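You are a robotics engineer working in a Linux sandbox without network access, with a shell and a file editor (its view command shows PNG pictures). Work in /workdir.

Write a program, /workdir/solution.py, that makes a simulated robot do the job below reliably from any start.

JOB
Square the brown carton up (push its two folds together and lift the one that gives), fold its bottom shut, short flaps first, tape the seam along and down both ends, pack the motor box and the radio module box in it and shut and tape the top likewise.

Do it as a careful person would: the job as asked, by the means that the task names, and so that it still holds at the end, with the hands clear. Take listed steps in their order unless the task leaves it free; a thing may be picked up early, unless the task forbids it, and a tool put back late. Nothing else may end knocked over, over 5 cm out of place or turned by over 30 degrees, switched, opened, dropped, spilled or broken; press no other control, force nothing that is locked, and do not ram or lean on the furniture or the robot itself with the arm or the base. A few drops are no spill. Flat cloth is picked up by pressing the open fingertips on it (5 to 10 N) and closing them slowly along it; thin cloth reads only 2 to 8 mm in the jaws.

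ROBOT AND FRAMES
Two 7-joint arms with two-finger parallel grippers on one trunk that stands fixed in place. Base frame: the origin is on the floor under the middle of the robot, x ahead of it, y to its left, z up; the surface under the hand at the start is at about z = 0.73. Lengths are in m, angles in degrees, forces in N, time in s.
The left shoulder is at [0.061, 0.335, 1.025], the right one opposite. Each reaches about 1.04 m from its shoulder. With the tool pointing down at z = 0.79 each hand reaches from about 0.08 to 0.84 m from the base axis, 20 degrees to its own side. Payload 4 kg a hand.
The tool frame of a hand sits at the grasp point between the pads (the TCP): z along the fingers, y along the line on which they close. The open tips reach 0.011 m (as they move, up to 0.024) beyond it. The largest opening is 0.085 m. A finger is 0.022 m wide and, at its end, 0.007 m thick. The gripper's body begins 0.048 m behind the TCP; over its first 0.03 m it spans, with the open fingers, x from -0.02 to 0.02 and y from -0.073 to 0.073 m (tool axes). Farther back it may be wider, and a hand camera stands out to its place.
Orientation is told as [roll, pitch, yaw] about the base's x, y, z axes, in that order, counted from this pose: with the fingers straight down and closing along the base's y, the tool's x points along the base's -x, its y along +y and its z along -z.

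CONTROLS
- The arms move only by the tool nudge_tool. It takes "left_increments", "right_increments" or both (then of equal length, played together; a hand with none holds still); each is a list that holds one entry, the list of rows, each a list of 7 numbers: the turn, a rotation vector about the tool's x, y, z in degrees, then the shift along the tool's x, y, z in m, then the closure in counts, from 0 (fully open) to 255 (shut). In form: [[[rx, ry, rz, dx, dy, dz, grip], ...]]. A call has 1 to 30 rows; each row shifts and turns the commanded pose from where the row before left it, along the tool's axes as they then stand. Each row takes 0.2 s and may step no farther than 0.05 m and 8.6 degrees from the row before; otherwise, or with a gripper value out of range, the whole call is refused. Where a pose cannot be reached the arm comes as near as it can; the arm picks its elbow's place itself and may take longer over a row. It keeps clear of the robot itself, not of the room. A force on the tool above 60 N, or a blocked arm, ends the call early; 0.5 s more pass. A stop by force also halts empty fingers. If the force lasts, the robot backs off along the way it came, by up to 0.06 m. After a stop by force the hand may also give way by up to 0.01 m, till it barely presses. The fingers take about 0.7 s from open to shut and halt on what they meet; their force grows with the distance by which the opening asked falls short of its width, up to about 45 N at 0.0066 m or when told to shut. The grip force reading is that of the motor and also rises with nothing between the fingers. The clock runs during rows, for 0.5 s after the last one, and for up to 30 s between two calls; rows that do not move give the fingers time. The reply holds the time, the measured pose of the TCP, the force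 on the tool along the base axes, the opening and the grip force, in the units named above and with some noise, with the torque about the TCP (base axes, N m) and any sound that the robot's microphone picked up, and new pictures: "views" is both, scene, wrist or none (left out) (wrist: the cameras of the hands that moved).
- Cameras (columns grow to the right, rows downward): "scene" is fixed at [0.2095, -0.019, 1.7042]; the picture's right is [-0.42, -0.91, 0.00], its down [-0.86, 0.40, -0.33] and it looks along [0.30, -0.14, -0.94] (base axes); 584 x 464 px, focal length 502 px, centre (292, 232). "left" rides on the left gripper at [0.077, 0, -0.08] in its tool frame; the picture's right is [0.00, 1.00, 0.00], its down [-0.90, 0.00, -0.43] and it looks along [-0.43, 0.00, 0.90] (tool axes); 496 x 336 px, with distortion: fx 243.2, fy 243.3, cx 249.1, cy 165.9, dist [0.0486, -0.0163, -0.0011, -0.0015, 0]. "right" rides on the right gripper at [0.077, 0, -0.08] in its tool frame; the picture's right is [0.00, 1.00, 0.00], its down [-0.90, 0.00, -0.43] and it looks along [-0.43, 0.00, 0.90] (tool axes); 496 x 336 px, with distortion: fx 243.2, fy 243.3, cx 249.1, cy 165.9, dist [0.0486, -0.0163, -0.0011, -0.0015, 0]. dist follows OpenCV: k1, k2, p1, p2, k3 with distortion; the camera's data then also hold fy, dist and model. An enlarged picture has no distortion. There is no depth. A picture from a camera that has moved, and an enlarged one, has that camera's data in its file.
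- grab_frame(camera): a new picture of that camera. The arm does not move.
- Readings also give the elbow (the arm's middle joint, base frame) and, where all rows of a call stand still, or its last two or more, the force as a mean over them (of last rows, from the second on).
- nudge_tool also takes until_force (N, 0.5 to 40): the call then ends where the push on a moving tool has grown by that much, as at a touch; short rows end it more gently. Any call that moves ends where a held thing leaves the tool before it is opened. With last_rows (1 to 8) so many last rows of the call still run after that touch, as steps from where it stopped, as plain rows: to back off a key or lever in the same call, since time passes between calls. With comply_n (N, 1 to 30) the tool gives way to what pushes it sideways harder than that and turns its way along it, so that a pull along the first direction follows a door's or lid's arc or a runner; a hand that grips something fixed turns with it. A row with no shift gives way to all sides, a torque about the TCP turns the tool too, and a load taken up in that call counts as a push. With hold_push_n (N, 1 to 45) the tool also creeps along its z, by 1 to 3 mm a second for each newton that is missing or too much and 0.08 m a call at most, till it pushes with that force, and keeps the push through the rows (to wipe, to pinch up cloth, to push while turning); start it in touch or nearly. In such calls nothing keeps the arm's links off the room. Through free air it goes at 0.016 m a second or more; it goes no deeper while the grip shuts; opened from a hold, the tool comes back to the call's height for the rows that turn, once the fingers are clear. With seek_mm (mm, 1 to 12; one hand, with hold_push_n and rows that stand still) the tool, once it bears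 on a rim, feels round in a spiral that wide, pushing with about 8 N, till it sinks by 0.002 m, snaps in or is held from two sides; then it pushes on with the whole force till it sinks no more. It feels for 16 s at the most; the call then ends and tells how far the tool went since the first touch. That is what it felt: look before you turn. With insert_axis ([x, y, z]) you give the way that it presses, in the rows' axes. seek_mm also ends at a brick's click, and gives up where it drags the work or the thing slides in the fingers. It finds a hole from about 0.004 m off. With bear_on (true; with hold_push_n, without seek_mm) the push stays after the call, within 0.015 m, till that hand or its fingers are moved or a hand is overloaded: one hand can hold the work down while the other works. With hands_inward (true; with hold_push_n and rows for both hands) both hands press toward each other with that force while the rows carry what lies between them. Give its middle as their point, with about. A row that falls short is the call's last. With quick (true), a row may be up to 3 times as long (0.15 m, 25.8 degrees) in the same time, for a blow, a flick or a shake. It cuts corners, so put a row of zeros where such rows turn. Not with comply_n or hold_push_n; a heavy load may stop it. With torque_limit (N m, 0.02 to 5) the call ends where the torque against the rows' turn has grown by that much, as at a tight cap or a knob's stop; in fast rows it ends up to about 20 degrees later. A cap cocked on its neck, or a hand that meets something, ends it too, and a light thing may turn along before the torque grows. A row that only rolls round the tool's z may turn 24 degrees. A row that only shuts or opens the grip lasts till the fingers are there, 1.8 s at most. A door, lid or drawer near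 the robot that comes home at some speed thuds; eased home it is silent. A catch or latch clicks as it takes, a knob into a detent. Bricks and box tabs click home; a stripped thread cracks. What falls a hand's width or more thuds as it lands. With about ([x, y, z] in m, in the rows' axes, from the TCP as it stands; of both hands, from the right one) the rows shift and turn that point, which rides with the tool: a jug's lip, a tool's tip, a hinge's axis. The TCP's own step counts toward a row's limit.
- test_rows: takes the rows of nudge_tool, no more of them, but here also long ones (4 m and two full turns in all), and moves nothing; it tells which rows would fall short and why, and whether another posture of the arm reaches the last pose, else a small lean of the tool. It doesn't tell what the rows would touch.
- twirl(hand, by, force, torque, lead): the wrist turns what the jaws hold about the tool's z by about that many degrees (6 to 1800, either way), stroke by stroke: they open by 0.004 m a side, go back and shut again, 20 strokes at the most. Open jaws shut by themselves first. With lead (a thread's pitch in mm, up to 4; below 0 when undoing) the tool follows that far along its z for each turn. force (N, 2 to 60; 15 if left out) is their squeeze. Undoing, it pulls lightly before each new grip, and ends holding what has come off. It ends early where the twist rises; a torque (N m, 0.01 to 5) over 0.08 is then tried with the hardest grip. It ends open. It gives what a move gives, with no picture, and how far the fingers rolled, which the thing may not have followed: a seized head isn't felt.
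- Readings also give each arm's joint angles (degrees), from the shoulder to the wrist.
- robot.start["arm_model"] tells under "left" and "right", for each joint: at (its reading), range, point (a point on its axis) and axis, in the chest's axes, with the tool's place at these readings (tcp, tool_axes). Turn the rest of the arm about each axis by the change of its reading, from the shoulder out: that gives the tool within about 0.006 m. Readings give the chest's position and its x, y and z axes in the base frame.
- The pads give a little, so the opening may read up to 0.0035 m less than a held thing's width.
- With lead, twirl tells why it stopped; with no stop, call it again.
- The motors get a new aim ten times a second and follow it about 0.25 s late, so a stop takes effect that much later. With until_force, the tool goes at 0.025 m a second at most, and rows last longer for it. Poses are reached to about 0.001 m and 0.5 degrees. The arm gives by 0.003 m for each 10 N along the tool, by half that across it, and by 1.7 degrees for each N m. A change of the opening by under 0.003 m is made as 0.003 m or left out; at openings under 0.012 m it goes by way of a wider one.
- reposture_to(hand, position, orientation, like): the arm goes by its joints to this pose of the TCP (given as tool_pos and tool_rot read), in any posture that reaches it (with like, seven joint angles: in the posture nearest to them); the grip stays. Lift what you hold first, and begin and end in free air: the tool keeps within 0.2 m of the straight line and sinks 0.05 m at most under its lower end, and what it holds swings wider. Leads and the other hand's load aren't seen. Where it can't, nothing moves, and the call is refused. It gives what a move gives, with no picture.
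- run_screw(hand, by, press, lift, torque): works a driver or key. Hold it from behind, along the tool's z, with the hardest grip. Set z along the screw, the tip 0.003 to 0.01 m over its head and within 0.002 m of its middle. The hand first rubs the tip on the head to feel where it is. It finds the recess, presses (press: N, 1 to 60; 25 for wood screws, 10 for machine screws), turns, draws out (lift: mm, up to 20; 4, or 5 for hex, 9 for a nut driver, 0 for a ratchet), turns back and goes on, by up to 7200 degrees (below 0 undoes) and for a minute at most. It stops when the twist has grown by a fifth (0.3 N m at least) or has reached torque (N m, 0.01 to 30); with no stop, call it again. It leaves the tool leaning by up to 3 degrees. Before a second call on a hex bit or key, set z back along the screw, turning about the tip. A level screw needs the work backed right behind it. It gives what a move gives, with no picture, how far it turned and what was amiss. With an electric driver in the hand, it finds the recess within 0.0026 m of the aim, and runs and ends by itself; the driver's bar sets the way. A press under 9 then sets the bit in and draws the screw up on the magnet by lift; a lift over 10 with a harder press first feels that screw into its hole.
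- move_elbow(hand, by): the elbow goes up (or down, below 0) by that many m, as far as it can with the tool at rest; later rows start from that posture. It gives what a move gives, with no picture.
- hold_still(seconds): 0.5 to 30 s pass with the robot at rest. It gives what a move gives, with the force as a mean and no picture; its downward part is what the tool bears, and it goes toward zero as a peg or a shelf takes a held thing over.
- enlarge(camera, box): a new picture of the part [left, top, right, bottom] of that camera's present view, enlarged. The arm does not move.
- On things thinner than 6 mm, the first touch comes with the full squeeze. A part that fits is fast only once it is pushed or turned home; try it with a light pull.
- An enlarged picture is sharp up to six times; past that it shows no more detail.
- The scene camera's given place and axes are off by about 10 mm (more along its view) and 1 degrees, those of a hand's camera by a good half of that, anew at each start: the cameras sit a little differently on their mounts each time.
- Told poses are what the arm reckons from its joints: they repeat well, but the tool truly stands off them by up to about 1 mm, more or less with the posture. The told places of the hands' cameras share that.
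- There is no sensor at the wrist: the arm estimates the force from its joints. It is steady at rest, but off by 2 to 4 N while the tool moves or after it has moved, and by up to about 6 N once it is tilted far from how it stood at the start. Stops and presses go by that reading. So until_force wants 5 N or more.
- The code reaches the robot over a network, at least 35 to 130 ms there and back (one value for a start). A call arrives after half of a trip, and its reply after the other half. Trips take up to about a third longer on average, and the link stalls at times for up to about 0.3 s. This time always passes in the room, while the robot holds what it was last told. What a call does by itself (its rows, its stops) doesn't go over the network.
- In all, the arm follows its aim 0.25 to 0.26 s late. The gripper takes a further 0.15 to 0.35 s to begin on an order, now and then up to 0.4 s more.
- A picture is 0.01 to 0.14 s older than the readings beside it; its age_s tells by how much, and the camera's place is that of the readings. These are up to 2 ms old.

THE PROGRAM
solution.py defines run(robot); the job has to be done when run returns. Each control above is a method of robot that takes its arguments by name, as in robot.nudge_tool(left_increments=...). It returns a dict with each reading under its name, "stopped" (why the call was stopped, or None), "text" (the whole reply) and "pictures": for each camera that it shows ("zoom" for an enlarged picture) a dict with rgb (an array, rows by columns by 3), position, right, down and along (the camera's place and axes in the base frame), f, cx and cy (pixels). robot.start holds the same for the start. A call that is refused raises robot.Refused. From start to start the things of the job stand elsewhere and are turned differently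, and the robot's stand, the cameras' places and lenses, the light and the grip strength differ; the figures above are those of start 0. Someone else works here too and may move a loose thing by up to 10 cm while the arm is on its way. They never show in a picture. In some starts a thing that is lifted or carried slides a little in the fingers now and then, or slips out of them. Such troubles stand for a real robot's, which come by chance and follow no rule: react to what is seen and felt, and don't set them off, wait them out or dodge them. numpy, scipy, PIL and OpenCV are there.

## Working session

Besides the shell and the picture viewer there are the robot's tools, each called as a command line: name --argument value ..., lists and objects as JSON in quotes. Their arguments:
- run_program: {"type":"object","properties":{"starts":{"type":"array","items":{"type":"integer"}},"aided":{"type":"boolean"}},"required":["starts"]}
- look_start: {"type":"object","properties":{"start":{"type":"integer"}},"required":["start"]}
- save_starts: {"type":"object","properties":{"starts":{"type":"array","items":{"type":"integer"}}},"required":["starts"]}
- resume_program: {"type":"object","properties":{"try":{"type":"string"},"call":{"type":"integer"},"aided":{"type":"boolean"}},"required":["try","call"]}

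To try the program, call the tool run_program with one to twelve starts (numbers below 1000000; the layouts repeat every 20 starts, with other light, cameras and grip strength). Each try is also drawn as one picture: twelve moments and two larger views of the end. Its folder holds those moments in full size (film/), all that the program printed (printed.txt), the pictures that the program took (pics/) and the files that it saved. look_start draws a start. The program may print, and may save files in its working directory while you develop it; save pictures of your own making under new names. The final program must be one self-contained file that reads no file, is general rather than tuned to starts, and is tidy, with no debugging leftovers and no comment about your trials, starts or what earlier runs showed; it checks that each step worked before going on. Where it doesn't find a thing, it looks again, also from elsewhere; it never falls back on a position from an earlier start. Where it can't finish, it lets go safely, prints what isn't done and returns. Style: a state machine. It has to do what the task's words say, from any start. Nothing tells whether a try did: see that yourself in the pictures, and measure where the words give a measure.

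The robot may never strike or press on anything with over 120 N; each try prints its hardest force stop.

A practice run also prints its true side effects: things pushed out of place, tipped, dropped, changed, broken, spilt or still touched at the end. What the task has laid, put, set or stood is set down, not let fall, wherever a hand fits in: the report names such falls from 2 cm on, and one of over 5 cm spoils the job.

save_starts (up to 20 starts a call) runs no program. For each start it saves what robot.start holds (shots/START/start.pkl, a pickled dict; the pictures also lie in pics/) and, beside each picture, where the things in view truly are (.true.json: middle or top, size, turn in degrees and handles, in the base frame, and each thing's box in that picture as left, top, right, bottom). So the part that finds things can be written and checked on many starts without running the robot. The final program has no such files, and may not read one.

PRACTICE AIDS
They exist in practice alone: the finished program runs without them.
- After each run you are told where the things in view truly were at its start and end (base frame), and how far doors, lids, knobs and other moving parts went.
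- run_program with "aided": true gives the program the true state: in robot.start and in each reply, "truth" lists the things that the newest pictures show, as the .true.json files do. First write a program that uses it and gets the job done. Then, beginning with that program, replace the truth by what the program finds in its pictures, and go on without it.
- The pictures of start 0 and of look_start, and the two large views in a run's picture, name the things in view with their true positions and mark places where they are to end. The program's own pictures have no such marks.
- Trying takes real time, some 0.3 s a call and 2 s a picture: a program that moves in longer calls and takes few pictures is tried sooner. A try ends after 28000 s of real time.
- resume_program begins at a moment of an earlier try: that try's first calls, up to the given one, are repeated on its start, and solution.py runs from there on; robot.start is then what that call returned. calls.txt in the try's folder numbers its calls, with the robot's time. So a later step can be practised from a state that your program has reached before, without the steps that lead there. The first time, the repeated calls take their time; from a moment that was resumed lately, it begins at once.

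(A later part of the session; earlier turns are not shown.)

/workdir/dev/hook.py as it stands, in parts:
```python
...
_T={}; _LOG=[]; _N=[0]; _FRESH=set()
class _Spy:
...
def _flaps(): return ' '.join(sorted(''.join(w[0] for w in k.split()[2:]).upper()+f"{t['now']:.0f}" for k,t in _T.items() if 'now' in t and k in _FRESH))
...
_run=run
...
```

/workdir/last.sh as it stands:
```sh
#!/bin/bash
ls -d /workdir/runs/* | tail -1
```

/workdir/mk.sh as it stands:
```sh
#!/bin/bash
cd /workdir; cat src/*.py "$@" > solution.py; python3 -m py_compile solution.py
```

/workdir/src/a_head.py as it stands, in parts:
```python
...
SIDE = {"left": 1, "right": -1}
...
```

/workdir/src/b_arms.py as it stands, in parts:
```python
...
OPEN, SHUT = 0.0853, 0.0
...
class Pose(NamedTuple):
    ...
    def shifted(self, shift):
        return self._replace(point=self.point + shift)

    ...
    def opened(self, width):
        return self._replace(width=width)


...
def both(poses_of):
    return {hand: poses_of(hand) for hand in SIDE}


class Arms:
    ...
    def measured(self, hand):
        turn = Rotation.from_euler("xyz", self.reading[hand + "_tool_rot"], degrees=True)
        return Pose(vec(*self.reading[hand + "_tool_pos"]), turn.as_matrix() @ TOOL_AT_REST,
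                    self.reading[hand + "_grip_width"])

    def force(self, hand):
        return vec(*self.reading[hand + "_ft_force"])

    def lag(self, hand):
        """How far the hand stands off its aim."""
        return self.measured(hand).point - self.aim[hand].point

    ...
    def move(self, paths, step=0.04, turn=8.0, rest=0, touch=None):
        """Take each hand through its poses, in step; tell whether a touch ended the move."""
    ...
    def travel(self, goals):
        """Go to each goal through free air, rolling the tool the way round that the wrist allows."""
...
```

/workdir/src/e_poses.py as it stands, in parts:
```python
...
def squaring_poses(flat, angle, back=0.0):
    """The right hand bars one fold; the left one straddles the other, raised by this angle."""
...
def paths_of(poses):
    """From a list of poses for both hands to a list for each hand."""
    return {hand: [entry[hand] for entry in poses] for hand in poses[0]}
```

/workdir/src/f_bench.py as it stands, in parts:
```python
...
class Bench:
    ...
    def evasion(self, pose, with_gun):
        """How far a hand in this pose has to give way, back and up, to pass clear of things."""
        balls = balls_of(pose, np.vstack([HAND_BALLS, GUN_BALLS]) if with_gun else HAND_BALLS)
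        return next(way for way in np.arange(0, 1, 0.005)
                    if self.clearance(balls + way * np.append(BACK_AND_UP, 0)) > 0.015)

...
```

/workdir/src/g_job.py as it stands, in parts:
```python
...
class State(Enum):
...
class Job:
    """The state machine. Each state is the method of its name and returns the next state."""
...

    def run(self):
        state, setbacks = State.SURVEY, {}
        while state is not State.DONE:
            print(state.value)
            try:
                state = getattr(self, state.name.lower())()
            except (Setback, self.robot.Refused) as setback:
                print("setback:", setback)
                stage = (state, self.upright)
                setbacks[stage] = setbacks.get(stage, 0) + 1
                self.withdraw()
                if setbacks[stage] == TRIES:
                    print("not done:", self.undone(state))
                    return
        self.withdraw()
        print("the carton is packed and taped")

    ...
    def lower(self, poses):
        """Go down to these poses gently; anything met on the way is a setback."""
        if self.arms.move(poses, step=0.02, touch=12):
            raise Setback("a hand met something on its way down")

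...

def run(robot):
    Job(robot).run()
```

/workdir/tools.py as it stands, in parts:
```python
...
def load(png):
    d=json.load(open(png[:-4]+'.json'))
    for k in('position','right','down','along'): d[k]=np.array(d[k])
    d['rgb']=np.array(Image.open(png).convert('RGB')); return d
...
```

run_program --starts '[0]' --aided true

```text
start 0: the program ran to its end; ended at 440 s after 220 calls; force stops 0; side effects: mended motor was dropped, not set down; picture: runs/046_start0/film.png
truly, at the start (base frame, m): brown carton middle [0.425, -0.204, 0.732], turned -88.0 degrees; motor box middle [0.496, 0.079, 0.75], turned 68.0 degrees; brown carton inside top [0.383, -0.205, 0.803], turned -88.0 degrees; radio module box middle [0.693, 0.027, 0.746], turned 99.0 degrees; brown carton back wall middle [0.429, -0.344, 0.741], turned to 178.0 degrees (shut 90.0, open 0.0); brown carton back top flap middle [0.513, -0.342, 0.741], turned to 0.0 degrees (shut 90.0, open 0.0); brown carton front top flap middle [0.509, -0.202, 0.732], turned to 0.0 degrees (shut 90.0, open 0.0); brown carton back bottom flap middle [0.345, -0.346, 0.741], turned to 0.0 degrees (shut 90.0, open 0.0); brown carton left wall middle [0.424, -0.174, 0.738], turned to 2.0 degrees (shut 90.0, open 0.0); brown carton left top flap middle [0.504, -0.172, 0.738], turned to 0.0 degrees (shut 90.0, open 0.0); folded orange t-shirt middle [0.49, 0.268, 0.761], turned -89.0 degrees; brown carton front bottom flap middle [0.341, -0.206, 0.732], turned to 0.0 degrees (shut 90.0, open 0.0); brown carton left bottom flap middle [0.345, -0.176, 0.738], turned to 0.0 degrees (shut 90.0, open 0.0); carton leaflet middle [0.827, -0.284, 0.863], turned -94.0 degrees; red tape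 gun middle [0.511, -0.629, 0.759], turned 0.0 degrees
truly, at the end (base frame, m): brown carton middle [0.442, -0.109, 0.732], turned -86.0 degrees; motor box middle [0.436, 0.348, 0.799], turned -64.0 degrees; brown carton inside top [0.4, -0.112, 0.803], turned -86.0 degrees; radio module box middle [0.44, 0.351, 0.843], turned -14.0 degrees; brown carton back wall middle [0.449, -0.218, 0.823], turned to 141.5 degrees (shut 90.0, open 0.0); brown carton back bottom flap middle [0.366, -0.224, 0.822], turned to 0.3 degrees (shut 90.0, open 0.0); brown carton back top flap middle [0.533, -0.213, 0.822], turned to 0.4 degrees (shut 90.0, open 0.0); brown carton right wall middle [0.452, -0.265, 0.776], turned to 38.5 degrees (shut 90.0, open 0.0); brown carton right bottom flap middle [0.373, -0.27, 0.776], turned to 0.3 degrees (shut 90.0, open 0.0); folded orange t-shirt middle [0.485, 0.264, 0.761], turned -91.0 degrees; brown carton right top flap middle [0.532, -0.259, 0.776], turned to 0.1 degrees (shut 90.0, open 0.0); folded orange t-shirt middle [0.493, 0.272, 0.74], turned -91.0 degrees; red tape gun middle [0.511, -0.629, 0.759], turned 0.0 degrees; brown carton left wall middle [0.439, -0.063, 0.779], turned to 38.5 degrees (shut 90.0, open 0.0); brown carton left bottom flap middle [0.359, -0.068, 0.779], turned to 0.3 degrees (shut 90.0, open 0.0); brown carton front bottom flap middle [0.358, -0.115, 0.732], turned to 0.2 degrees (shut 90.0, open 0.0)
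truly, parts that move: brown carton back wall turns from 90 (shut) to 0 (open) degrees: 178 at the start, 82.3 to 178 on the way, 141.5 at the end; brown carton back top flap turns from 90 (shut) to 0 (open) degrees: 0 at the start, 0 to 0.4 on the way, 0.4 at the end; brown carton front top flap turns from 90 (shut) to 0 (open) degrees: 0 at the start, -0.1 to 0.1 on the way, 0 at the end; brown carton back bottom flap turns from 90 (shut) to 0 (open) degrees: 0 at the start, 0 to 0.4 on the way, 0.3 at the end; brown carton left wall turns from 90 (shut) to 0 (open) degrees: 2 at the start, 2 to 97.7 on the way, 38.5 at the end; brown carton left top flap turns from 90 (shut) to 0 (open) degrees: 0 at the start, 0 to 0.6 on the way, 0.5 at the end; brown carton front bottom flap turns from 90 (shut) to 0 (open) degrees: 0 at the start, 0 to 0.3 on the way, 0.2 at the end; brown carton left bottom flap turns from 90 (shut) to 0 (open) degrees: 0 at the start, 0 to 0.4 on the way, 0.3 at the end
e arm was blocked (hand on something outside); the commanded pose is now the measured one
      [147] heard: thud
square the carton up
   [148] t=296 [-56, 31, -79, 92, 30, 81, 4] [-37, 15, -39, 93, 9, 74, 26]
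   [151] saw flat carton [ 0.442 -0.109] -86.2 [] q=0.63 moved 21 err [-2.1 -0.5] -0.2  (1.8s)
      [160] stop: stopped in row 3 (left hand): the held thing left the tool; the commanded pose is now the measured one
      at [('square', 1240), ('move', 230)] (array([ 0.443, -0.145,  0.953]), [18, 43, -48, 78, 24, 52, -69]) (array([ 0.458, -0.336,  0.799]), [-37, 43, -29, 109, -5, 38, -67])
setback: a thing slipped out of the fingers
square the carton up
   [162] t=333 [-54, 26, -71, 92, 25, 79, 10] [-49, 20, -59, 93, 17, 76, 18]
   [165] saw flat carton [ 0.445 -0.176] -266.3 [] q=0.31 moved 67 err [-1.9  2.9] 179.7  (1.6s)
   [168] saw flat carton [ 0.454 -0.115] -76.8 [] q=0.17 moved 61 err [ 7.6 63.5] 9.2  (1.7s)
   [177] saw opened carton [ 0.446 -0.187] 3.6 [87.] q=0.25 moved 9 err [  0.9 -23.5] -0.4 BBF0 BTF0 BW142 FBF0 FTF0 LBF0 LTF0 LW38 RBF0 RTF0 RW38 (2.0s)
   [186] saw flat carton [ 0.441 -0.135] -174.7 [] q=0.31 moved 55 err [-6.3 44.3] -88.7  (2.2s)
      at [('square', 1227), ('see_carton', 1049), ('see', 1045)] (array([ 0.47 , -0.006,  0.999]), [-9, 33, -49, 91, -5, 49, -113]) (array([ 0.47 , -0.369,  1.001]), [-49, 31, -36, 88, -13, 77, -65])
setback: the flat carton was not recognised
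square the carton up
   [188] t=381 [-56, 33, -82, 92, 33, 83, 1] [-51, 21, -63, 93, 20, 76, 15]
   [191] saw flat carton [ 0.445 -0.176] -266.3 [] q=0.31 moved 67 err [-2.   2.9] 179.7  (2.4s)
   [194] saw flat carton [ 0.454 -0.115] -76.8 [] q=0.17 moved 62 err [ 7.5 64.1] 9.2  (2.3s)
   [203] saw opened carton [ 0.448 -0.188] 3.6 [87.] q=0.25 moved 7 err [  2.2 -24.4] -0.4 BBF0 BTF0 BW142 FBF0 FTF0 LBF0 LTF0 LW38 RBF0 RTF0 RW38 (1.8s)
   [212] saw flat carton [ 0.453 -0.13 ] -79.5 [] q=0.21 moved 59 err [ 5.8 49.2] 6.5  (1.9s)
      at [('square', 1227), ('see_carton', 1049), ('see', 1045)] (array([ 0.466, -0.015,  1.088]), [13, 49, -81, 54, 51, 106, 34]) (array([ 0.465, -0.353,  1.09 ]), [-51, 38, -91, 82, 38, 96, 69])
setback: the flat carton was not recognised
not done: square the carton up, stand the carton bottom up, fold the short flaps, fold the long flaps, tape the seam, check the tape, turn the carton upright, pack the boxes, fold the short flaps at the top, fold the long flaps at the top, tape the seam at the top, check the tape at the top
```

```bash
cd /workdir; head -c 6000 $(./last.sh)/printed.txt
```

```text
find the things
   [0] t=0 [8, 22, -32, 81, 12, 78, 139] [-43, 38, -85, 91, 38, 86, 135]
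   [6] saw flat carton [ 0.434 -0.272] -88.2 [] q=0.86 moved 24 err [6.5 2.1] -0.2  (1.8s)
      [12] stop: stopped in row 12 (right hand): the arm was blocked (hand on the other arm); the commanded pose is now the measured one
      at [('survey', 1188), ('look', 1023), ('travel', 253)] (array([ 0.363, -0.241,  0.957]), [69, 63, 0, 18, 15, 105, -38]) (array([ 0.453, -0.314,  1.049]), [-31, 19, -43, 88, 9, 79, 12])
setback: an arm was stopped: stopped in row 12 (right hand): the arm was blocked (hand on the other arm); the commanded pose is now the measured one
      [14] stop: stopped in row 4 (right hand): the arm was blocked (hand on the other arm); the commanded pose is now the measured one
setback: an arm was stopped: stopped in row 4 (right hand): the arm was blocked (hand on the other arm); the commanded pose is now the measured one
find the things
   [14] t=24 [67, 45, -3, 49, 18, 94, -33] [-35, 15, -44, 93, 0, 73, 16]
   [20] saw flat carton [ 0.434 -0.272] -88.1 [] q=0.86 moved 10 err [6.3 1.9] -0.1  (1.8s)
   cams [-0.3 -1.2 -1.1 -0.1 -0.6  0.5  0.2] [-1.6 -0.2 -0.3 -0.1 -0.5 -0.   0.4]
   edge 0.154 leaflet [ 0.727 -0.294] -4 0.225 cloth [0.379 0.143 0.593 0.656] flat [ 0.46  -0.117] site [ 0.45 -0.18] 20 0.041
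move the boxes out of the way
   [38] t=64 [-44, 17, -47, 97, 11, 72, 22] [-38, 18, -17, 109, -21, 60, -66]
   [41] saw motor box [0.496 0.078] -19.2 [] q=1.00 moved 5 err [-0.1 -1.3] 2.8  (0.1s)
      [49] left hand out of reach, approached as far as the arm can: row 2 (row 2: joint 4 at its end (1 is at the shoulder); short by 0.017 m and 0.0 degrees)
      at [('clear', 1202), ('park_box', 1173), ('set_down', 1097)] (array([0.266, 0.324, 0.818]), [-48, 33, -65, 145, 56, 34, -66]) (array([ 0.446, -0.376,  1.036]), [-39, 16, -41, 93, 10, 74, 27])
setback: an arm could not follow its path
      [51] heard: thud
move the boxes out of the way
   [51] t=96 [-57, 40, -91, 92, 40, 89, -5] [-38, 15, -41, 93, 10, 75, 25]
   [54] saw motor box [0.496 0.078] -19.2 [] q=0.00 moved 0 err [  80.9 -365.3] -9.2  (0.2s)
   [63] saw motor box [0.415 0.442] -20.3 [] q=0.66 moved 15 err [ 0.1 -1.3] -10.3  (0.2s)
      [71] left hand out of reach, approached as far as the arm can: row 5 (row 5: joint 4 at its end (1 is at the shoulder); short by 0.018 m and 0.0 degrees)
      at [('clear', 1202), ('park_box', 1173), ('set_down', 1097)] (array([0.269, 0.333, 0.822]), [-55, 49, -86, 144, 65, 55, -80]) (array([ 0.465, -0.354,  1.09 ]), [-45, 23, -62, 82, 20, 87, 88])
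setback: an arm could not follow its path
      [73] heard: thud
move the boxes out of the way
   [73] t=138 [-54, 51, -104, 92, 50, 99, -16] [-40, 16, -45, 93, 12, 75, 23]
   [76] saw radio module box [0.694 0.026] -81.4 [] q=0.75 moved 10 err [ 0.7 -0.7] -0.4  (0.3s)
      [84] left hand out of reach, approached as far as the arm can: row 4 (row 4: joint 4 at its end (1 is at the shoulder); short by 0.008 m and 0.0 degrees)
      at [('clear', 1202), ('park_box', 1173), ('set_down', 1097)] (array([0.257, 0.342, 0.797]), [-77, 66, -86, 145, 69, 52, 29]) (array([ 0.445, -0.373,  1.04 ]), [-40, 16, -45, 93, 12, 75, 23])
setback: an arm could not follow its path
move the boxes out of the way
   [86] t=165 [-56, 31, -79, 92, 31, 82, 4] [-41, 16, -45, 93, 11, 74, 23]
   [89] saw radio module box [0.694 0.026] -81.4 [] q=0.00 moved 0 err [ 309.7 -465.7] -13.4  (0.2s)
   [98] saw radio module box [0.384 0.49 ] -68.0 [] q=1.00 moved 9 err [ 0.3 -1.7] -0.0  (0.4s)
      [106] left hand out of reach, approached as far as the arm can: row 3 (row 3: joint 4 at its end (1 is at the shoulder); short by 0.013 m and 0.0 degrees)
      at [('clear', 1202), ('park_box', 1173), ('set_down', 1097)] (array([0.272, 0.332, 0.816]), [-46, 30, -60, 144, 56, 31, -62]) (array([ 0.465, -0.354,  1.09 ]), [-47, 25, -68, 82, 23, 87, 85])
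setback: an arm could not follow its path
      [108] heard: thud
move the boxes out of the way
   [108] t=209 [-57, 37, -88, 92, 37, 86, -2] [-43, 17, -48, 93, 13, 75, 22]
lay the flat carton ready
   [109] t=210 [-57, 37, -88, 92, 37, 86, -2] [-43, 17, -48, 93, 13, 75, 22]
   [112] saw flat carton [ 0.427 -0.274] -88.3 [] q=0.89 moved 1 err [-0.1  0.3] -0.3  (0.3s)
   [124] saw flat carton [ 0.46  -0.117] -89.7 [] q=0.87 moved 0 err [0.8 0.2] 0.3  (0.3s)
square the carton up
   [124] t=237 [-7, 50, -53, 73, 6, 66, -98] [-20, 39, -24, 79, -14, 78, -60]
   [127] saw flat carton [ 0.46  -0.117] -89.7 [] q=0.86 moved 0 err [0.8 0.2] 0.3  (0.4s)
      [134] stop: stopped in row 30 (left hand): the arm was blocked (hand on something outside); the commanded pose is now the measured one
      at [('square', 1238), ('move', 235)] (array([ 0.454, -0.019,  0.924]), [4, 44, -57, 87, 32, 60, -65]) (array([ 0.461, -0.318,  0.753]), [-16, 42, -15, 114, 1, 25, -85])
setback: an arm was stopped: stopped in row 30 (left hand): the arm was blocked (hand on something outside); the commanded pose is now the measured one
      [135] heard: thud
square the carton up
   [136] t=266 [-56, 35, -83, 92, 34, 84, 0] [-38, 15, -39, 94, 9, 74, 26]
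   [139] saw flat carton [ 0.454 -0.126] -88.1 [] q=0.84 moved 10 err [-0.   0.1] -0.1  (0.4s)
      [146] stop: stopped in row 30 (left hand): the arm was blocked (hand on something outside); the commanded pose is now the measured one
      at [('square', 1238), ('move', 235)] (array([ 0.446, -0.028,  0.923]), [6, 42, -53, 86, 29, 59, -66]) (array([ 0.459, -0.326,  0.753]), [-18, 42, -15, 114, 0, 25, -80])
setback: an arm was stopped: stopped in row 30 (left hand): the arm was blocked (hand on something outside); the commanded pose is now the measured one
      [147] heard: thud
square the carton up
   [148] t=296 [-56, 31, -79, 92, 30, 81, 4] [-37, 15, -39, 93, 9, 74, 26]
   [151] saw flat carton [ 0.442 -0.109] -86.2 [] q=0.63 moved 21 err [-2.1 -0.5] -0.2  (1.8s)
      [160] stop: stopped in row 3 (left hand): the hel
```

View /workdir/runs/046_start0/film.png

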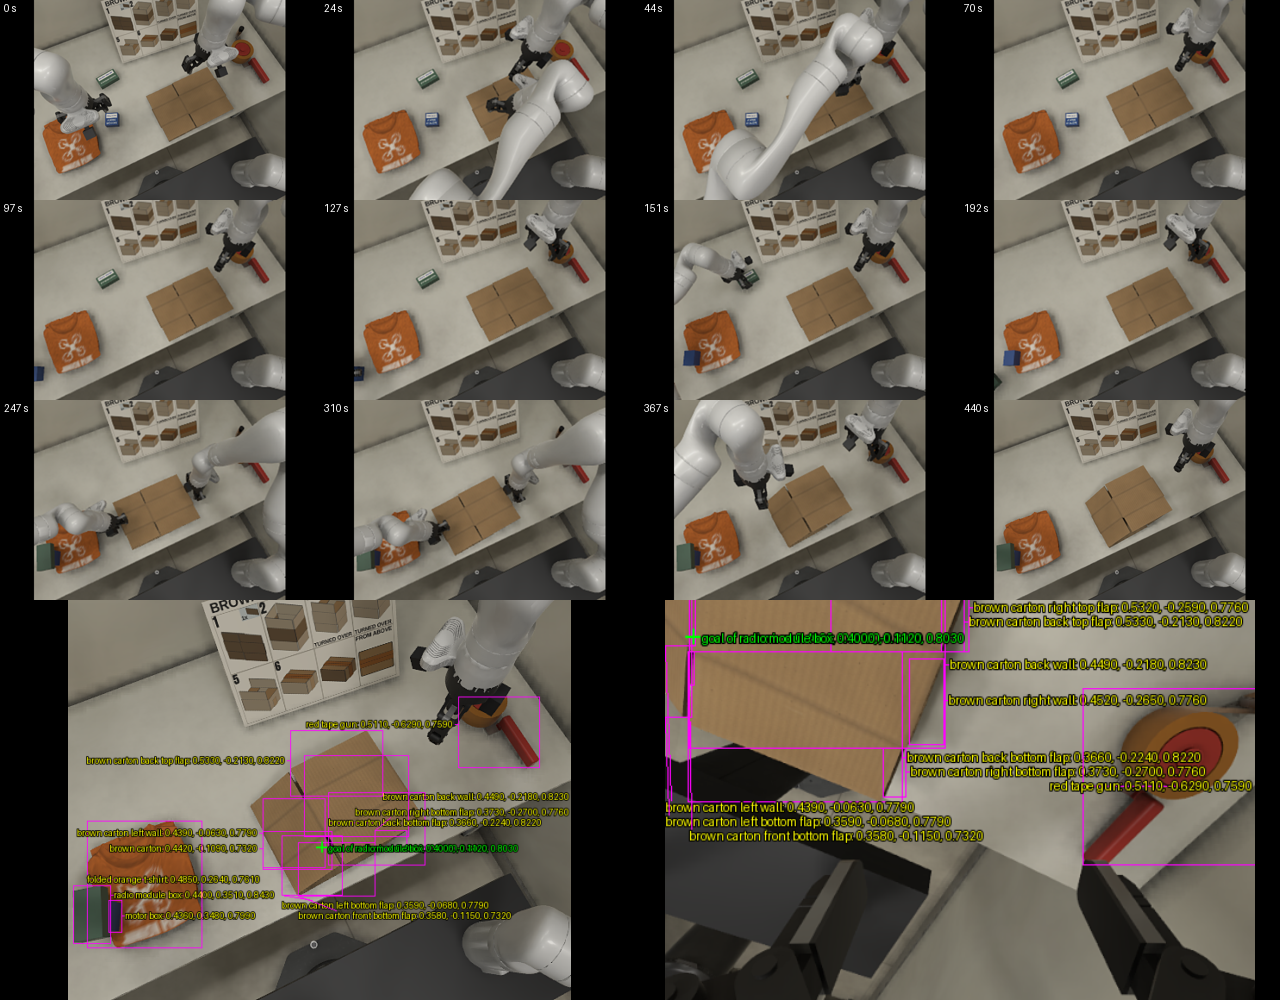

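```bash
cd /workdir; ls -la runs/046_start0/*.pkl | head -20; sed -n 128,136p runs/046_start0/calls.txt | cut -c1-200
python3 - <<'E'
s=open('/workdir/dev/hook.py').read()
s=s.replace('''def run(robot):
    try: _run(_Spy(robot))
''','''def _show(a,tag=''):
    print('     ',tag,*[f"{h[0]} lag {(1000*a.lag(h)).round(1)} F {a.force(h).round(1)} w {a.measured(h).width}" for h in SIDE],_flaps())
def _resumed(robot,run,n):
    job=Job(robot); d=_pk.load(open(f'/workdir/runs/{run}/job_{n}.pkl','rb')); st=d.pop('state'); job.__dict__.update(d); _N[0]=n
    if job.bench: job.arms.evasion=lambda hand,pose: job.bench.evasion(pose,hand=='right' and hand in job.arms.carrying)
    for h in SIDE:
        if job.arms.aim[h].width>0.083: job.arms.aim[h]=job.arms.aim[h].opened(OPEN)
    return job,State[st.upper()]
def run(robot):
    try:
        if 'experiment' in globals(): experiment(_Spy(robot))
        else: _run(_Spy(robot))
''')
open('/workdir/dev/hook.py','w').write(s)
s=open('/workdir/src/g_job.py').read()
s=s.replace("""    def run(self):
        state, setbacks = State.SURVEY, {}
""","""    def run(self, state):
        setbacks = {}
""").replace("Job(robot).run()","Job(robot).run(State.SURVEY)")
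open('/workdir/src/g_job.py','w').write(s)
E
cat > dev/x.py <<'E'
def experiment(robot):
    job,st=_resumed(robot,'046_start0',124); arms=job.arms; flat=job.carton
    ready = squaring_poses(flat, 0, back=0.014)
    arms.travel(both(lambda hand: ready[hand].shifted(0.1 * Z)))
    job.lower(ready); _show(arms,'ready')
    arms.move(squaring_poses(flat, 0), step=0.003, rest=2); _show(arms,'0')
    for angles in ([0.3, 0.6, 1, 1.5, 2, 3, 4, 5, 6], [7, 8, 9, *range(10, 21, 2)],range(22,31,2),range(32,41,2),range(42,51,2),range(52,61,2),range(62,71,2)):
        arms.move(paths_of([squaring_poses(flat, angle) for angle in angles]), rest=2); robot.grab_frame(camera='scene'); _show(arms,angles[-1]); print(_T['brown carton']['centre'],_T['brown carton']['tilt'])
E
./mk.sh dev/hook.py dev/x.py
```

```text
-rw-r--r-- 1 agent agent        0 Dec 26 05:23 runs/046_start0/job_0.pkl
-rw-r--r-- 1 agent agent        0 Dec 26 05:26 runs/046_start0/job_108.pkl
-rw-r--r-- 1 agent agent        0 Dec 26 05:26 runs/046_start0/job_109.pkl
-rw-r--r-- 1 agent agent        0 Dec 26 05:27 runs/046_start0/job_124.pkl
-rw-r--r-- 1 agent agent        0 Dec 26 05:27 runs/046_start0/job_136.pkl
-rw-r--r-- 1 agent agent        0 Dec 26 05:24 runs/046_start0/job_14.pkl
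-rw-r--r-- 1 agent agent        0 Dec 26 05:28 runs/046_start0/job_148.pkl
-rw-r--r-- 1 agent agent        0 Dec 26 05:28 runs/046_start0/job_162.pkl
-rw-r--r-- 1 agent agent        0 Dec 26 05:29 runs/046_start0/job_188.pkl
-rw-r--r-- 1 agent agent        0 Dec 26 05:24 runs/046_start0/job_38.pkl
-rw-r--r-- 1 agent agent        0 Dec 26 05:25 runs/046_start0/job_51.pkl
-rw-r--r-- 1 agent agent        0 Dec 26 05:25 runs/046_start0/job_73.pkl
-rw-r--r-- 1 agent agent        0 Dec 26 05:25 runs/046_start0/job_86.pkl
-rw-r--r-- 1 agent agent 45039955 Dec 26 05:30 runs/046_start0/views.pkl
128 241.9 s nudge_tool
129 242.0 s grab_frame
130 242.2 s grab_frame
131 247.0 s nudge_tool
132 249.1 s nudge_tool
133 251.9 s nudge_tool
134 259.1 s nudge_tool
135 261.9 s nudge_tool
136 265.9 s nudge_tool
```

resume_program --try "046_start0" --call 124 --aided true

```text
start 0: the program crashed; ended at 237 s after 0 calls; force stops 0; side effects: mended motor was dropped, not set down; picture: runs/047_start0/film.png
truly, at the start (base frame, m): brown carton middle [0.425, -0.204, 0.732], turned -88.0 degrees; motor box middle [0.496, 0.079, 0.75], turned 68.0 degrees; brown carton inside top [0.383, -0.205, 0.803], turned -88.0 degrees; radio module box middle [0.693, 0.027, 0.746], turned 99.0 degrees; brown carton back wall middle [0.429, -0.344, 0.741], turned to 178.0 degrees (shut 90.0, open 0.0); brown carton back top flap middle [0.513, -0.342, 0.741], turned to 0.0 degrees (shut 90.0, open 0.0); brown carton front top flap middle [0.509, -0.202, 0.732], turned to 0.0 degrees (shut 90.0, open 0.0); brown carton back bottom flap middle [0.345, -0.346, 0.741], turned to 0.0 degrees (shut 90.0, open 0.0); brown carton left wall middle [0.424, -0.174, 0.738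], turned to 2.0 degrees (shut 90.0, open 0.0); brown carton left top flap middle [0.504, -0.172, 0.738], turned to 0.0 degrees (shut 90.0, open 0.0); folded orange t-shirt middle [0.49, 0.268, 0.761], turned -89.0 degrees; brown carton front bottom flap middle [0.341, -0.206, 0.732], turned to 0.0 degrees (shut 90.0, open 0.0); brown carton left bottom flap middle [0.345, -0.176, 0.738], turned to 0.0 degrees (shut 90.0, open 0.0); carton leaflet middle [0.827, -0.284, 0.863], turned -94.0 degrees; red tape gun middle [0.511, -0.629, 0.759], turned 0.0 degrees
truly, at the end (base frame, m): brown carton middle [0.459, -0.047, 0.732], turned -90.0 degrees; motor box middle [0.436, 0.348, 0.799], turned -64.0 degrees; brown carton inside top [0.417, -0.047, 0.803], turned -90.0 degrees; radio module box middle [0.44, 0.351, 0.843], turned -14.0 degrees; brown carton left top flap middle [0.539, -0.017, 0.738], turned to 0.0 degrees (shut 90.0, open 0.0); brown carton back top flap middle [0.543, -0.187, 0.741], turned to 0.0 degrees (shut 90.0, open 0.0); brown carton left wall middle [0.459, -0.017, 0.738], turned to 2.0 degrees (shut 90.0, open 0.0); brown carton back wall middle [0.46, -0.187, 0.741], turned to 178.0 degrees (shut 90.0, open 0.0); brown carton front top flap middle [0.543, -0.047, 0.732], turned to 0.1 degrees (shut 90.0, open 0.0); brown carton left bottom flap middle [0.379, -0.017, 0.738], turned to 0.0 degrees (shut 90.0, open 0.0); brown carton right bottom flap middle [0.38, -0.217, 0.734], turned to 0.0 degrees (shut 90.0, open 0.0); brown carton back bottom flap middle [0.376, -0.187, 0.741], turned to 0.0 degrees (shut 90.0, open 0.0); brown carton front bottom flap middle [0.375, -0.047, 0.732], turned to 0.0 degrees (shut 90.0, open 0.0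); folded orange t-shirt middle [0.485, 0.264, 0.761], turned -91.0 degrees; carton leaflet middle [0.827, -0.284, 0.863], turned -94.0 degrees; folded orange t-shirt middle [0.493, 0.272, 0.74], turned -91.0 degrees
truly, parts that move: brown carton back wall turns from 90 (shut) to 0 (open) degrees: 178 at the start, 178 to 178 on the way, 178 at the end; brown carton back top flap turns from 90 (shut) to 0 (open) degrees: 0 at the start, 0 to 0 on the way, 0 at the end; brown carton front top flap turns from 90 (shut) to 0 (open) degrees: 0 at the start, 0 to 0.1 on the way, 0.1 at the end; brown carton back bottom flap turns from 90 (shut) to 0 (open) degrees: 0 at the start, 0 to 0 on the way, 0 at the end; brown carton left wall turns from 90 (shut) to 0 (open) degrees: 2 at the start, 2 to 2 on the way, 2 at the end; brown carton left top flap turns from 90 (shut) to 0 (open) degrees: 0 at the start, 0 to 0 on the way, 0 at the end; brown carton front bottom flap turns from 90 (shut) to 0 (open) degrees: 0 at the start, 0 to 0 on the way, 0 at the end; brown carton left bottom flap turns from 90 (shut) to 0 (open) degrees: 0 at the start, 0 to 0 on the way, 0 at the end
Traceback (most recent call last):
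  File "solution.py", line 1461, in run
    if 'experiment' in globals(): experiment(_Spy(robot))
                                  ~~~~~~~~~~^^^^^^^^^^^^^
  File "solution.py", line 1465, in experiment
    job,st=_resumed(robot,'046_start0',124); arms=job.arms; flat=job.carton
           ~~~~~~~~^^^^^^^^^^^^^^^^^^^^^^^^
  File "solution.py", line 1454, in _resumed
    job=Job(robot); d=_pk.load(open(f'/workdir/runs/{run}/job_{n}.pkl','rb')); st=d.pop('state'); job.__dict__.update(d); _N[0]=n
  File "solution.py", line 987, in __init__
    self.cameras = both(lambda hand: Camera(robot.start["pictures"][hand]))
                   ~~~~^^^^^^^^^^^^^^^^^^^^^^^^^^^^^^^^^^^^^^^^^^^^^^^^^^^^
  File "solution.py", line 166, in both
    return {hand: poses_of(hand) for hand in SIDE}
                  ~~~~~~~~^^^^^^
  File "solution.py", line 987, in <lambda>
    self.cameras = both(lambda hand: Camera(robot.start["pictures"][hand]))
                                            ~~~~~~~~~~~~~~~~~~~~~~~^^^^^^
KeyError: 'left'
```

```bash
cd /workdir; ls; wc -l src/*.py dev/*.py; cat mk.sh last.sh
```

```text
__pycache__
b.sh
dev
last.sh
mk.sh
mont.py
pics
runs
shots
solution.py
src
start0
tools.py
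view
   111 src/a_head.py
   210 src/b_arms.py
   202 src/c_vision.py
   178 src/d_models.py
    98 src/e_poses.py
   157 src/f_bench.py
   440 src/g_job.py
    83 dev/c2.py
    61 dev/c3.py
    43 dev/cart.py
     3 dev/col.py
    32 dev/collect.py
    13 dev/e1.py
    11 dev/e10.py
    21 dev/e11.py
    16 dev/e12.py
    16 dev/e13.py
    10 dev/e14.py
     7 dev/e15.py
     6 dev/e16.py
    14 dev/e17.py
    28 dev/e2.py
    12 dev/e3.py
    20 dev/e4.py
    30 dev/e5.py
    22 dev/e6.py
    22 dev/e7.py
    15 dev/e8.py
    17 dev/e9.py
    20 dev/gun.py
    67 dev/hook.py
    34 dev/layouts.py
   185 dev/lib.py
    25 dev/load.py
    10 dev/off.py
     9 dev/st.py
    11 dev/t1.py
    21 dev/t2.py
    15 dev/t3.py
    21 dev/t4.py
    26 dev/t5.py
    17 dev/t6.py
     9 dev/t7.py
     4 dev/tail.py
     8 dev/x.py
  2380 total
#!/bin/bash
cd /workdir; cat src/*.py "$@" > solution.py; python3 -m py_compile solution.py
#!/bin/bash
ls -d /workdir/runs/* | tail -1
```

```bash
cd /workdir; cat src/a_head.py src/b_arms.py
```

```text
"""Erect a carton, tape its bottom, pack two boxes in it and tape its top.

The job is a state machine (class Job). Each state looks at what it will handle, acts,
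checks the outcome and names the next state. Things are located by fitting simple solids to
their outlines in the pictures of the hand cameras. Lengths are in m, angles in degrees.
"""
import itertools
import math
import re
from enum import Enum, auto
from typing import Callable, NamedTuple

import cv2
import numpy as np
from scipy.optimize import least_squares
from scipy.spatial.transform import Rotation

X, Y, Z = np.eye(3)
SIDE = {"left": 1, "right": -1}
TABLE = 0.73


class Setback(Exception):
    """A step went wrong in a way that another try may mend."""


class Slipped(Setback):
    """A carried thing has left the fingers."""


# ------------------------------------------------------------------------------- geometry

def vec(*values):
    return np.array(values, float)


def unit(v):
    return v / np.linalg.norm(v)


def sind(angle):
    return np.sin(np.radians(angle))


def cosd(angle):
    return np.cos(np.radians(angle))


def wrap(angle, period=360):
    return (angle + period / 2) % period - period / 2


def heading(angle):
    return vec(cosd(angle), sind(angle), 0)


def bearing(v):
    return math.degrees(math.atan2(v[1], v[0]))


def at_height(point, z):
    return vec(point[0], point[1], z)


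def spin(axis, angle):
    return Rotation.from_rotvec(unit(axis) * angle, degrees=True).as_matrix()


def frame(z, x):
    """Axes with this z, and with their x as near to the given one as can be."""
    z = unit(z)
    x = unit(x - z * (x @ z))
    return np.column_stack([x, np.cross(z, x), z])


def turn_between(start, end):
    """The rotation vector, in the axes of start, that turns them into end."""
    return Rotation.from_matrix(start.T @ end).as_rotvec(degrees=True)


def turned(axes, rotation_vector):
    return axes @ Rotation.from_rotvec(rotation_vector, degrees=True).as_matrix()


class Place(NamedTuple):
    """A point with level axes: e points along the yaw, n to the left of it."""
    centre: np.ndarray
    yaw: float

    @property
    def e(self):
        return heading(self.yaw)

    @property
    def n(self):
        return heading(self.yaw + 90)

    def at(self, along, across, up=0.0):
        return self.centre + along * self.e + across * self.n + up * Z

    def local(self, points):
        return (points - self.centre) @ spin(Z, self.yaw)

    def level(self, z):
        return Place(at_height(self.centre, z), self.yaw)

    def near(self, other, distance, angle):
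        return (np.linalg.norm((self.centre - other.centre)[:2]) < distance
                and abs(wrap(self.yaw - other.yaw)) < angle)


# ----------------------------------------------------------------------------------- arms

OPEN, SHUT = 0.0853, 0.0
UPPER_ARM, FOREARM, HAND = 0.4207, 0.3145, 0.3095
NEAREST_WRIST, FARTHEST_WRIST, LEAST_LEAN = 0.27, 0.715, 12
TOOL_AT_REST = np.diag([-1.0, 1.0, -1.0])
CAMERA_IN_TOOL = vec(0.077, 0, -0.08)
BACK_AND_UP = unit(Z - X)


class Pose(NamedTuple):
    """The grasp point of a hand, the tool's axes and the opening of the jaws."""
    point: np.ndarray
    axes: np.ndarray
    width: float

    @property
    def wrist(self):
        return self.point - HAND * self.axes[:, 2]

    def shifted(self, shift):
        return self._replace(point=self.point + shift)

    def level(self, z):
        return self._replace(point=at_height(self.point, z))

    def opened(self, width):
        return self._replace(width=width)


def fingertip(width):
    """How far the fingertips reach beyond the grasp point at this opening."""
    return math.sqrt(0.057 ** 2 - (width / 2 - 0.006) ** 2) - 0.0327


def leaning(out, lean=0.0):
    """Fingers down, with the camera on the side out and the wrist leaning that way."""
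    return frame(-Z * cosd(lean) - out * sind(lean), out)


def touching(point, normal, axes, width):
    """The pose whose fingertips just touch a surface at this point."""
    stand_off = 0.011 * abs(axes[:, 0] @ normal) + (width / 2 + 0.007) * abs(axes[:, 1] @ normal)
    return Pose(point + stand_off * normal - fingertip(width) * axes[:, 2], axes, width)


def viewing(target, out, slant, distance):
    """The pose whose camera sees the target, clear of the fingers, from the side out."""
    axes = leaning(out, slant - 12)
    eye = target + distance * (out * sind(slant) + Z * cosd(slant))
    return Pose(eye - axes @ CAMERA_IN_TOOL, axes, OPEN)


def both(poses_of):
    return {hand: poses_of(hand) for hand in SIDE}


class Arms:
    """Turns poses into rows, follows the robot's replies and plans moves through free air."""

    def __init__(self, robot):
        self.robot = robot
        self.reading = robot.start
        self.shoulder = both(lambda hand: vec(*robot.start["chest position"])
                             + robot.start["arm_model"][hand]["point"][1])
        self.aim = both(self.measured)
        self.carrying = set()
        self.heard = []
        self.evasion = lambda hand, pose: 0.0

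    def measured(self, hand):
        turn = Rotation.from_euler("xyz", self.reading[hand + "_tool_rot"], degrees=True)
        return Pose(vec(*self.reading[hand + "_tool_pos"]), turn.as_matrix() @ TOOL_AT_REST,
                    self.reading[hand + "_grip_width"])

    def force(self, hand):
        return vec(*self.reading[hand + "_ft_force"])

    def lag(self, hand):
        """How far the hand stands off its aim."""
        return self.measured(hand).point - self.aim[hand].point

    def reach(self, hand, pose):
        return np.linalg.norm(pose.wrist - self.shoulder[hand])

    def within_reach(self, hand, pose):
        """The pose, moved until the arm neither stretches nor stands its upper arm on end."""
        wrist = pose.wrist - self.shoulder[hand]
        elbow_out, elbow_up = UPPER_ARM * sind(LEAST_LEAN), UPPER_ARM * cosd(LEAST_LEAN)
        least = elbow_out + math.sqrt(max(0, FOREARM ** 2 - (wrist[2] - elbow_up) ** 2))
        moved = at_height(wrist * max(1, least / np.linalg.norm(wrist[:2])), wrist[2])
        moved = unit(moved) * np.clip(np.linalg.norm(moved), NEAREST_WRIST, FARTHEST_WRIST)
        return pose.shifted(moved - wrist)

    def move(self, paths, step=0.04, turn=8.0, rest=0, touch=None):
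        """Take each hand through its poses, in step; tell whether a touch ended the move."""
        rows = self._rows({hand: path if isinstance(path, list) else [path]
                           for hand, path in paths.items()}, step, turn)
        rows += rows[-1:] * rest
        limits = {"until_force": touch} if touch else {}
        for _ in range(len(rows) + 10):
            self._play(rows[:30], limits)
            stop, aims = self.reading["stopped"], dict(self.aim)
            shortfall = re.search(r"short by ([\d.]+) m and ([\d.]+) degrees", self.reading["text"])
            if not stop and not shortfall:
                rows = rows[30:]
                if not rows:
                    return False
                continue
            self.aim = both(lambda hand: self.measured(hand).opened(aims[hand].width))
            if not stop:
                if float(shortfall[1]) > 0.004 or float(shortfall[2]) > 2:
                    raise Setback("an arm could not follow its path")
                rows = rows[29:] or rows[-1:]
                if len(rows) == 1:
                    return False
            elif "held thing left" in stop:
                if any(hand + " hand" in stop for hand in self.carrying):
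                    raise Slipped("a thing slipped out of the fingers")
                rows = rows[int(re.search(r"row (\d+)", stop)[1]) - 1:]
            elif touch:
                return True
            else:
                raise Setback("an arm was stopped: " + stop)
            rows = self._rows(both(lambda hand: [row.get(hand, aims[hand]) for row in rows]),
                              1.01 * step, 1.01 * turn)
        raise Setback("a move was interrupted again and again")

    def grip(self, hand, width):
        self.move({hand: self.aim[hand].opened(width)}, rest=3)
        return self.measured(hand).width

    def travel(self, goals):
        """Go to each goal through free air, rolling the tool the way round that the wrist allows."""
        paths = {}
        for hand, goal in goals.items():
            path = self._way(hand, self.within_reach(hand, goal))
            needed = vec(*(self.evasion(hand, pose) for pose in path))
            ramps = needed - 0.025 * np.abs(np.arange(len(path)) - np.arange(len(path))[:, None])
            paths[hand] = [self.within_reach(hand, pose.shifted(way * BACK_AND_UP))
                           for pose, way in zip(path, ramps.max(axis=1))]
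        self.move(paths, step=0.048, turn=8.4, rest=1)

    def rise(self, height, hands=SIDE):
        """Lift the hands straight up, where they are lower than this."""
        self.move({hand: self.within_reach(hand, self.aim[hand].level(max(height, self.aim[hand].point[2])))
                   for hand in hands}, step=0.025)

    def _rows(self, paths, step, turn):
        rows, last = [], {hand: self.aim[hand] for hand in paths}
        for index in range(max(map(len, paths.values()))):
            goal = {hand: path[min(index, len(path) - 1)] for hand, path in paths.items()}
            shifts = {hand: goal[hand].point - last[hand].point for hand in paths}
            turns = {hand: turn_between(last[hand].axes, goal[hand].axes) for hand in paths}
            count = math.ceil(max(0.5, *(np.linalg.norm(shifts[hand]) / step for hand in paths),
                                  *(np.linalg.norm(turns[hand]) / turn for hand in paths)))
            for share in np.arange(1, count + 1) / count:
                rows.append({hand: Pose(last[hand].point + share * shifts[hand],
                                        turned(last[hand].axes, share * turns[hand]),
                                        goal[hand].width) for hand in paths})
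            last = goal
        return rows

    def _play(self, rows, limits):
        increments, aim = {hand: [] for hand in rows[0]}, dict(self.aim)
        for row in rows:
            for hand, pose in row.items():
                last, aim[hand] = aim[hand], pose
                increments[hand].append(turn_between(last.axes, pose.axes).tolist()
                                        + ((pose.point - last.point) @ last.axes).tolist()
                                        + [int(np.clip(round(255 * (1 - pose.width / OPEN)), 0, 255))])
        self.reading = self.robot.nudge_tool(
            **{hand + "_increments": [steps] for hand, steps in increments.items()}, **limits)
        self.aim = aim
        for sounds in re.findall(r"^heard: (.*)", self.reading["text"], re.M):
            self.heard += sounds.split(", ")

    def posture(self, hand, pose):
        """The joint angles for a pose with the elbow up, counted as for the left arm."""
        wrist = self.within_reach(hand, pose).wrist - self.shoulder[hand]
        reach = np.linalg.norm(wrist)
        along = (UPPER_ARM ** 2 - FOREARM ** 2 + reach ** 2) / (2 * reach)
        line = frame(wrist, Z + 0.25 * SIDE[hand] * Y)
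        elbow = along * line[:, 2] + math.sqrt(UPPER_ARM ** 2 - along ** 2) * line[:, 0]
        upper, fore = frame(elbow, wrist), frame(wrist - elbow, -elbow)
        tool = pose.axes @ np.diag([-1.0, -1.0, 1.0])
        first, last = (Rotation.from_matrix(turn).as_euler("ZYZ", degrees=True)
                       for turn in (upper, fore.T @ tool))
        return vec(-first[0], first[1], first[2], np.linalg.norm(turn_between(upper, fore)), *last)

    def _way(self, hand, goal, count=24):
        start = self.aim[hand]
        axis = np.cross(start.axes[:, 2], goal.axes[:, 2]) + 1e-9 * X
        swing = math.degrees(math.acos(np.clip(start.axes[:, 2] @ goal.axes[:, 2], -1, 1)))
        roll = turn_between(spin(axis, swing) @ start.axes, goal.axes)[2]

        def poses(total_roll, number):
            return [self.within_reach(hand, Pose(
                start.point + share * (goal.point - start.point),
                spin(axis, share * swing) @ start.axes @ spin(Z, share * total_roll), goal.width))
                for share in np.linspace(0, 1, number + 1)]

        rolls = np.unwrap([self.posture(hand, pose)[6] for pose in poses(roll, count)], period=360)
        now = SIDE[hand] * self.reading[hand + "_joint angles"][6]
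        end = now + wrap(rolls[0] - now) / 2 + rolls[-1] - rolls[0]
        roll -= 360 * round(end / 360)
        distance = np.linalg.norm(goal.point - start.point)
        return poses(roll, math.ceil(max(1, math.hypot(roll, swing) / 7.9, distance / 0.039)))[1:]
```

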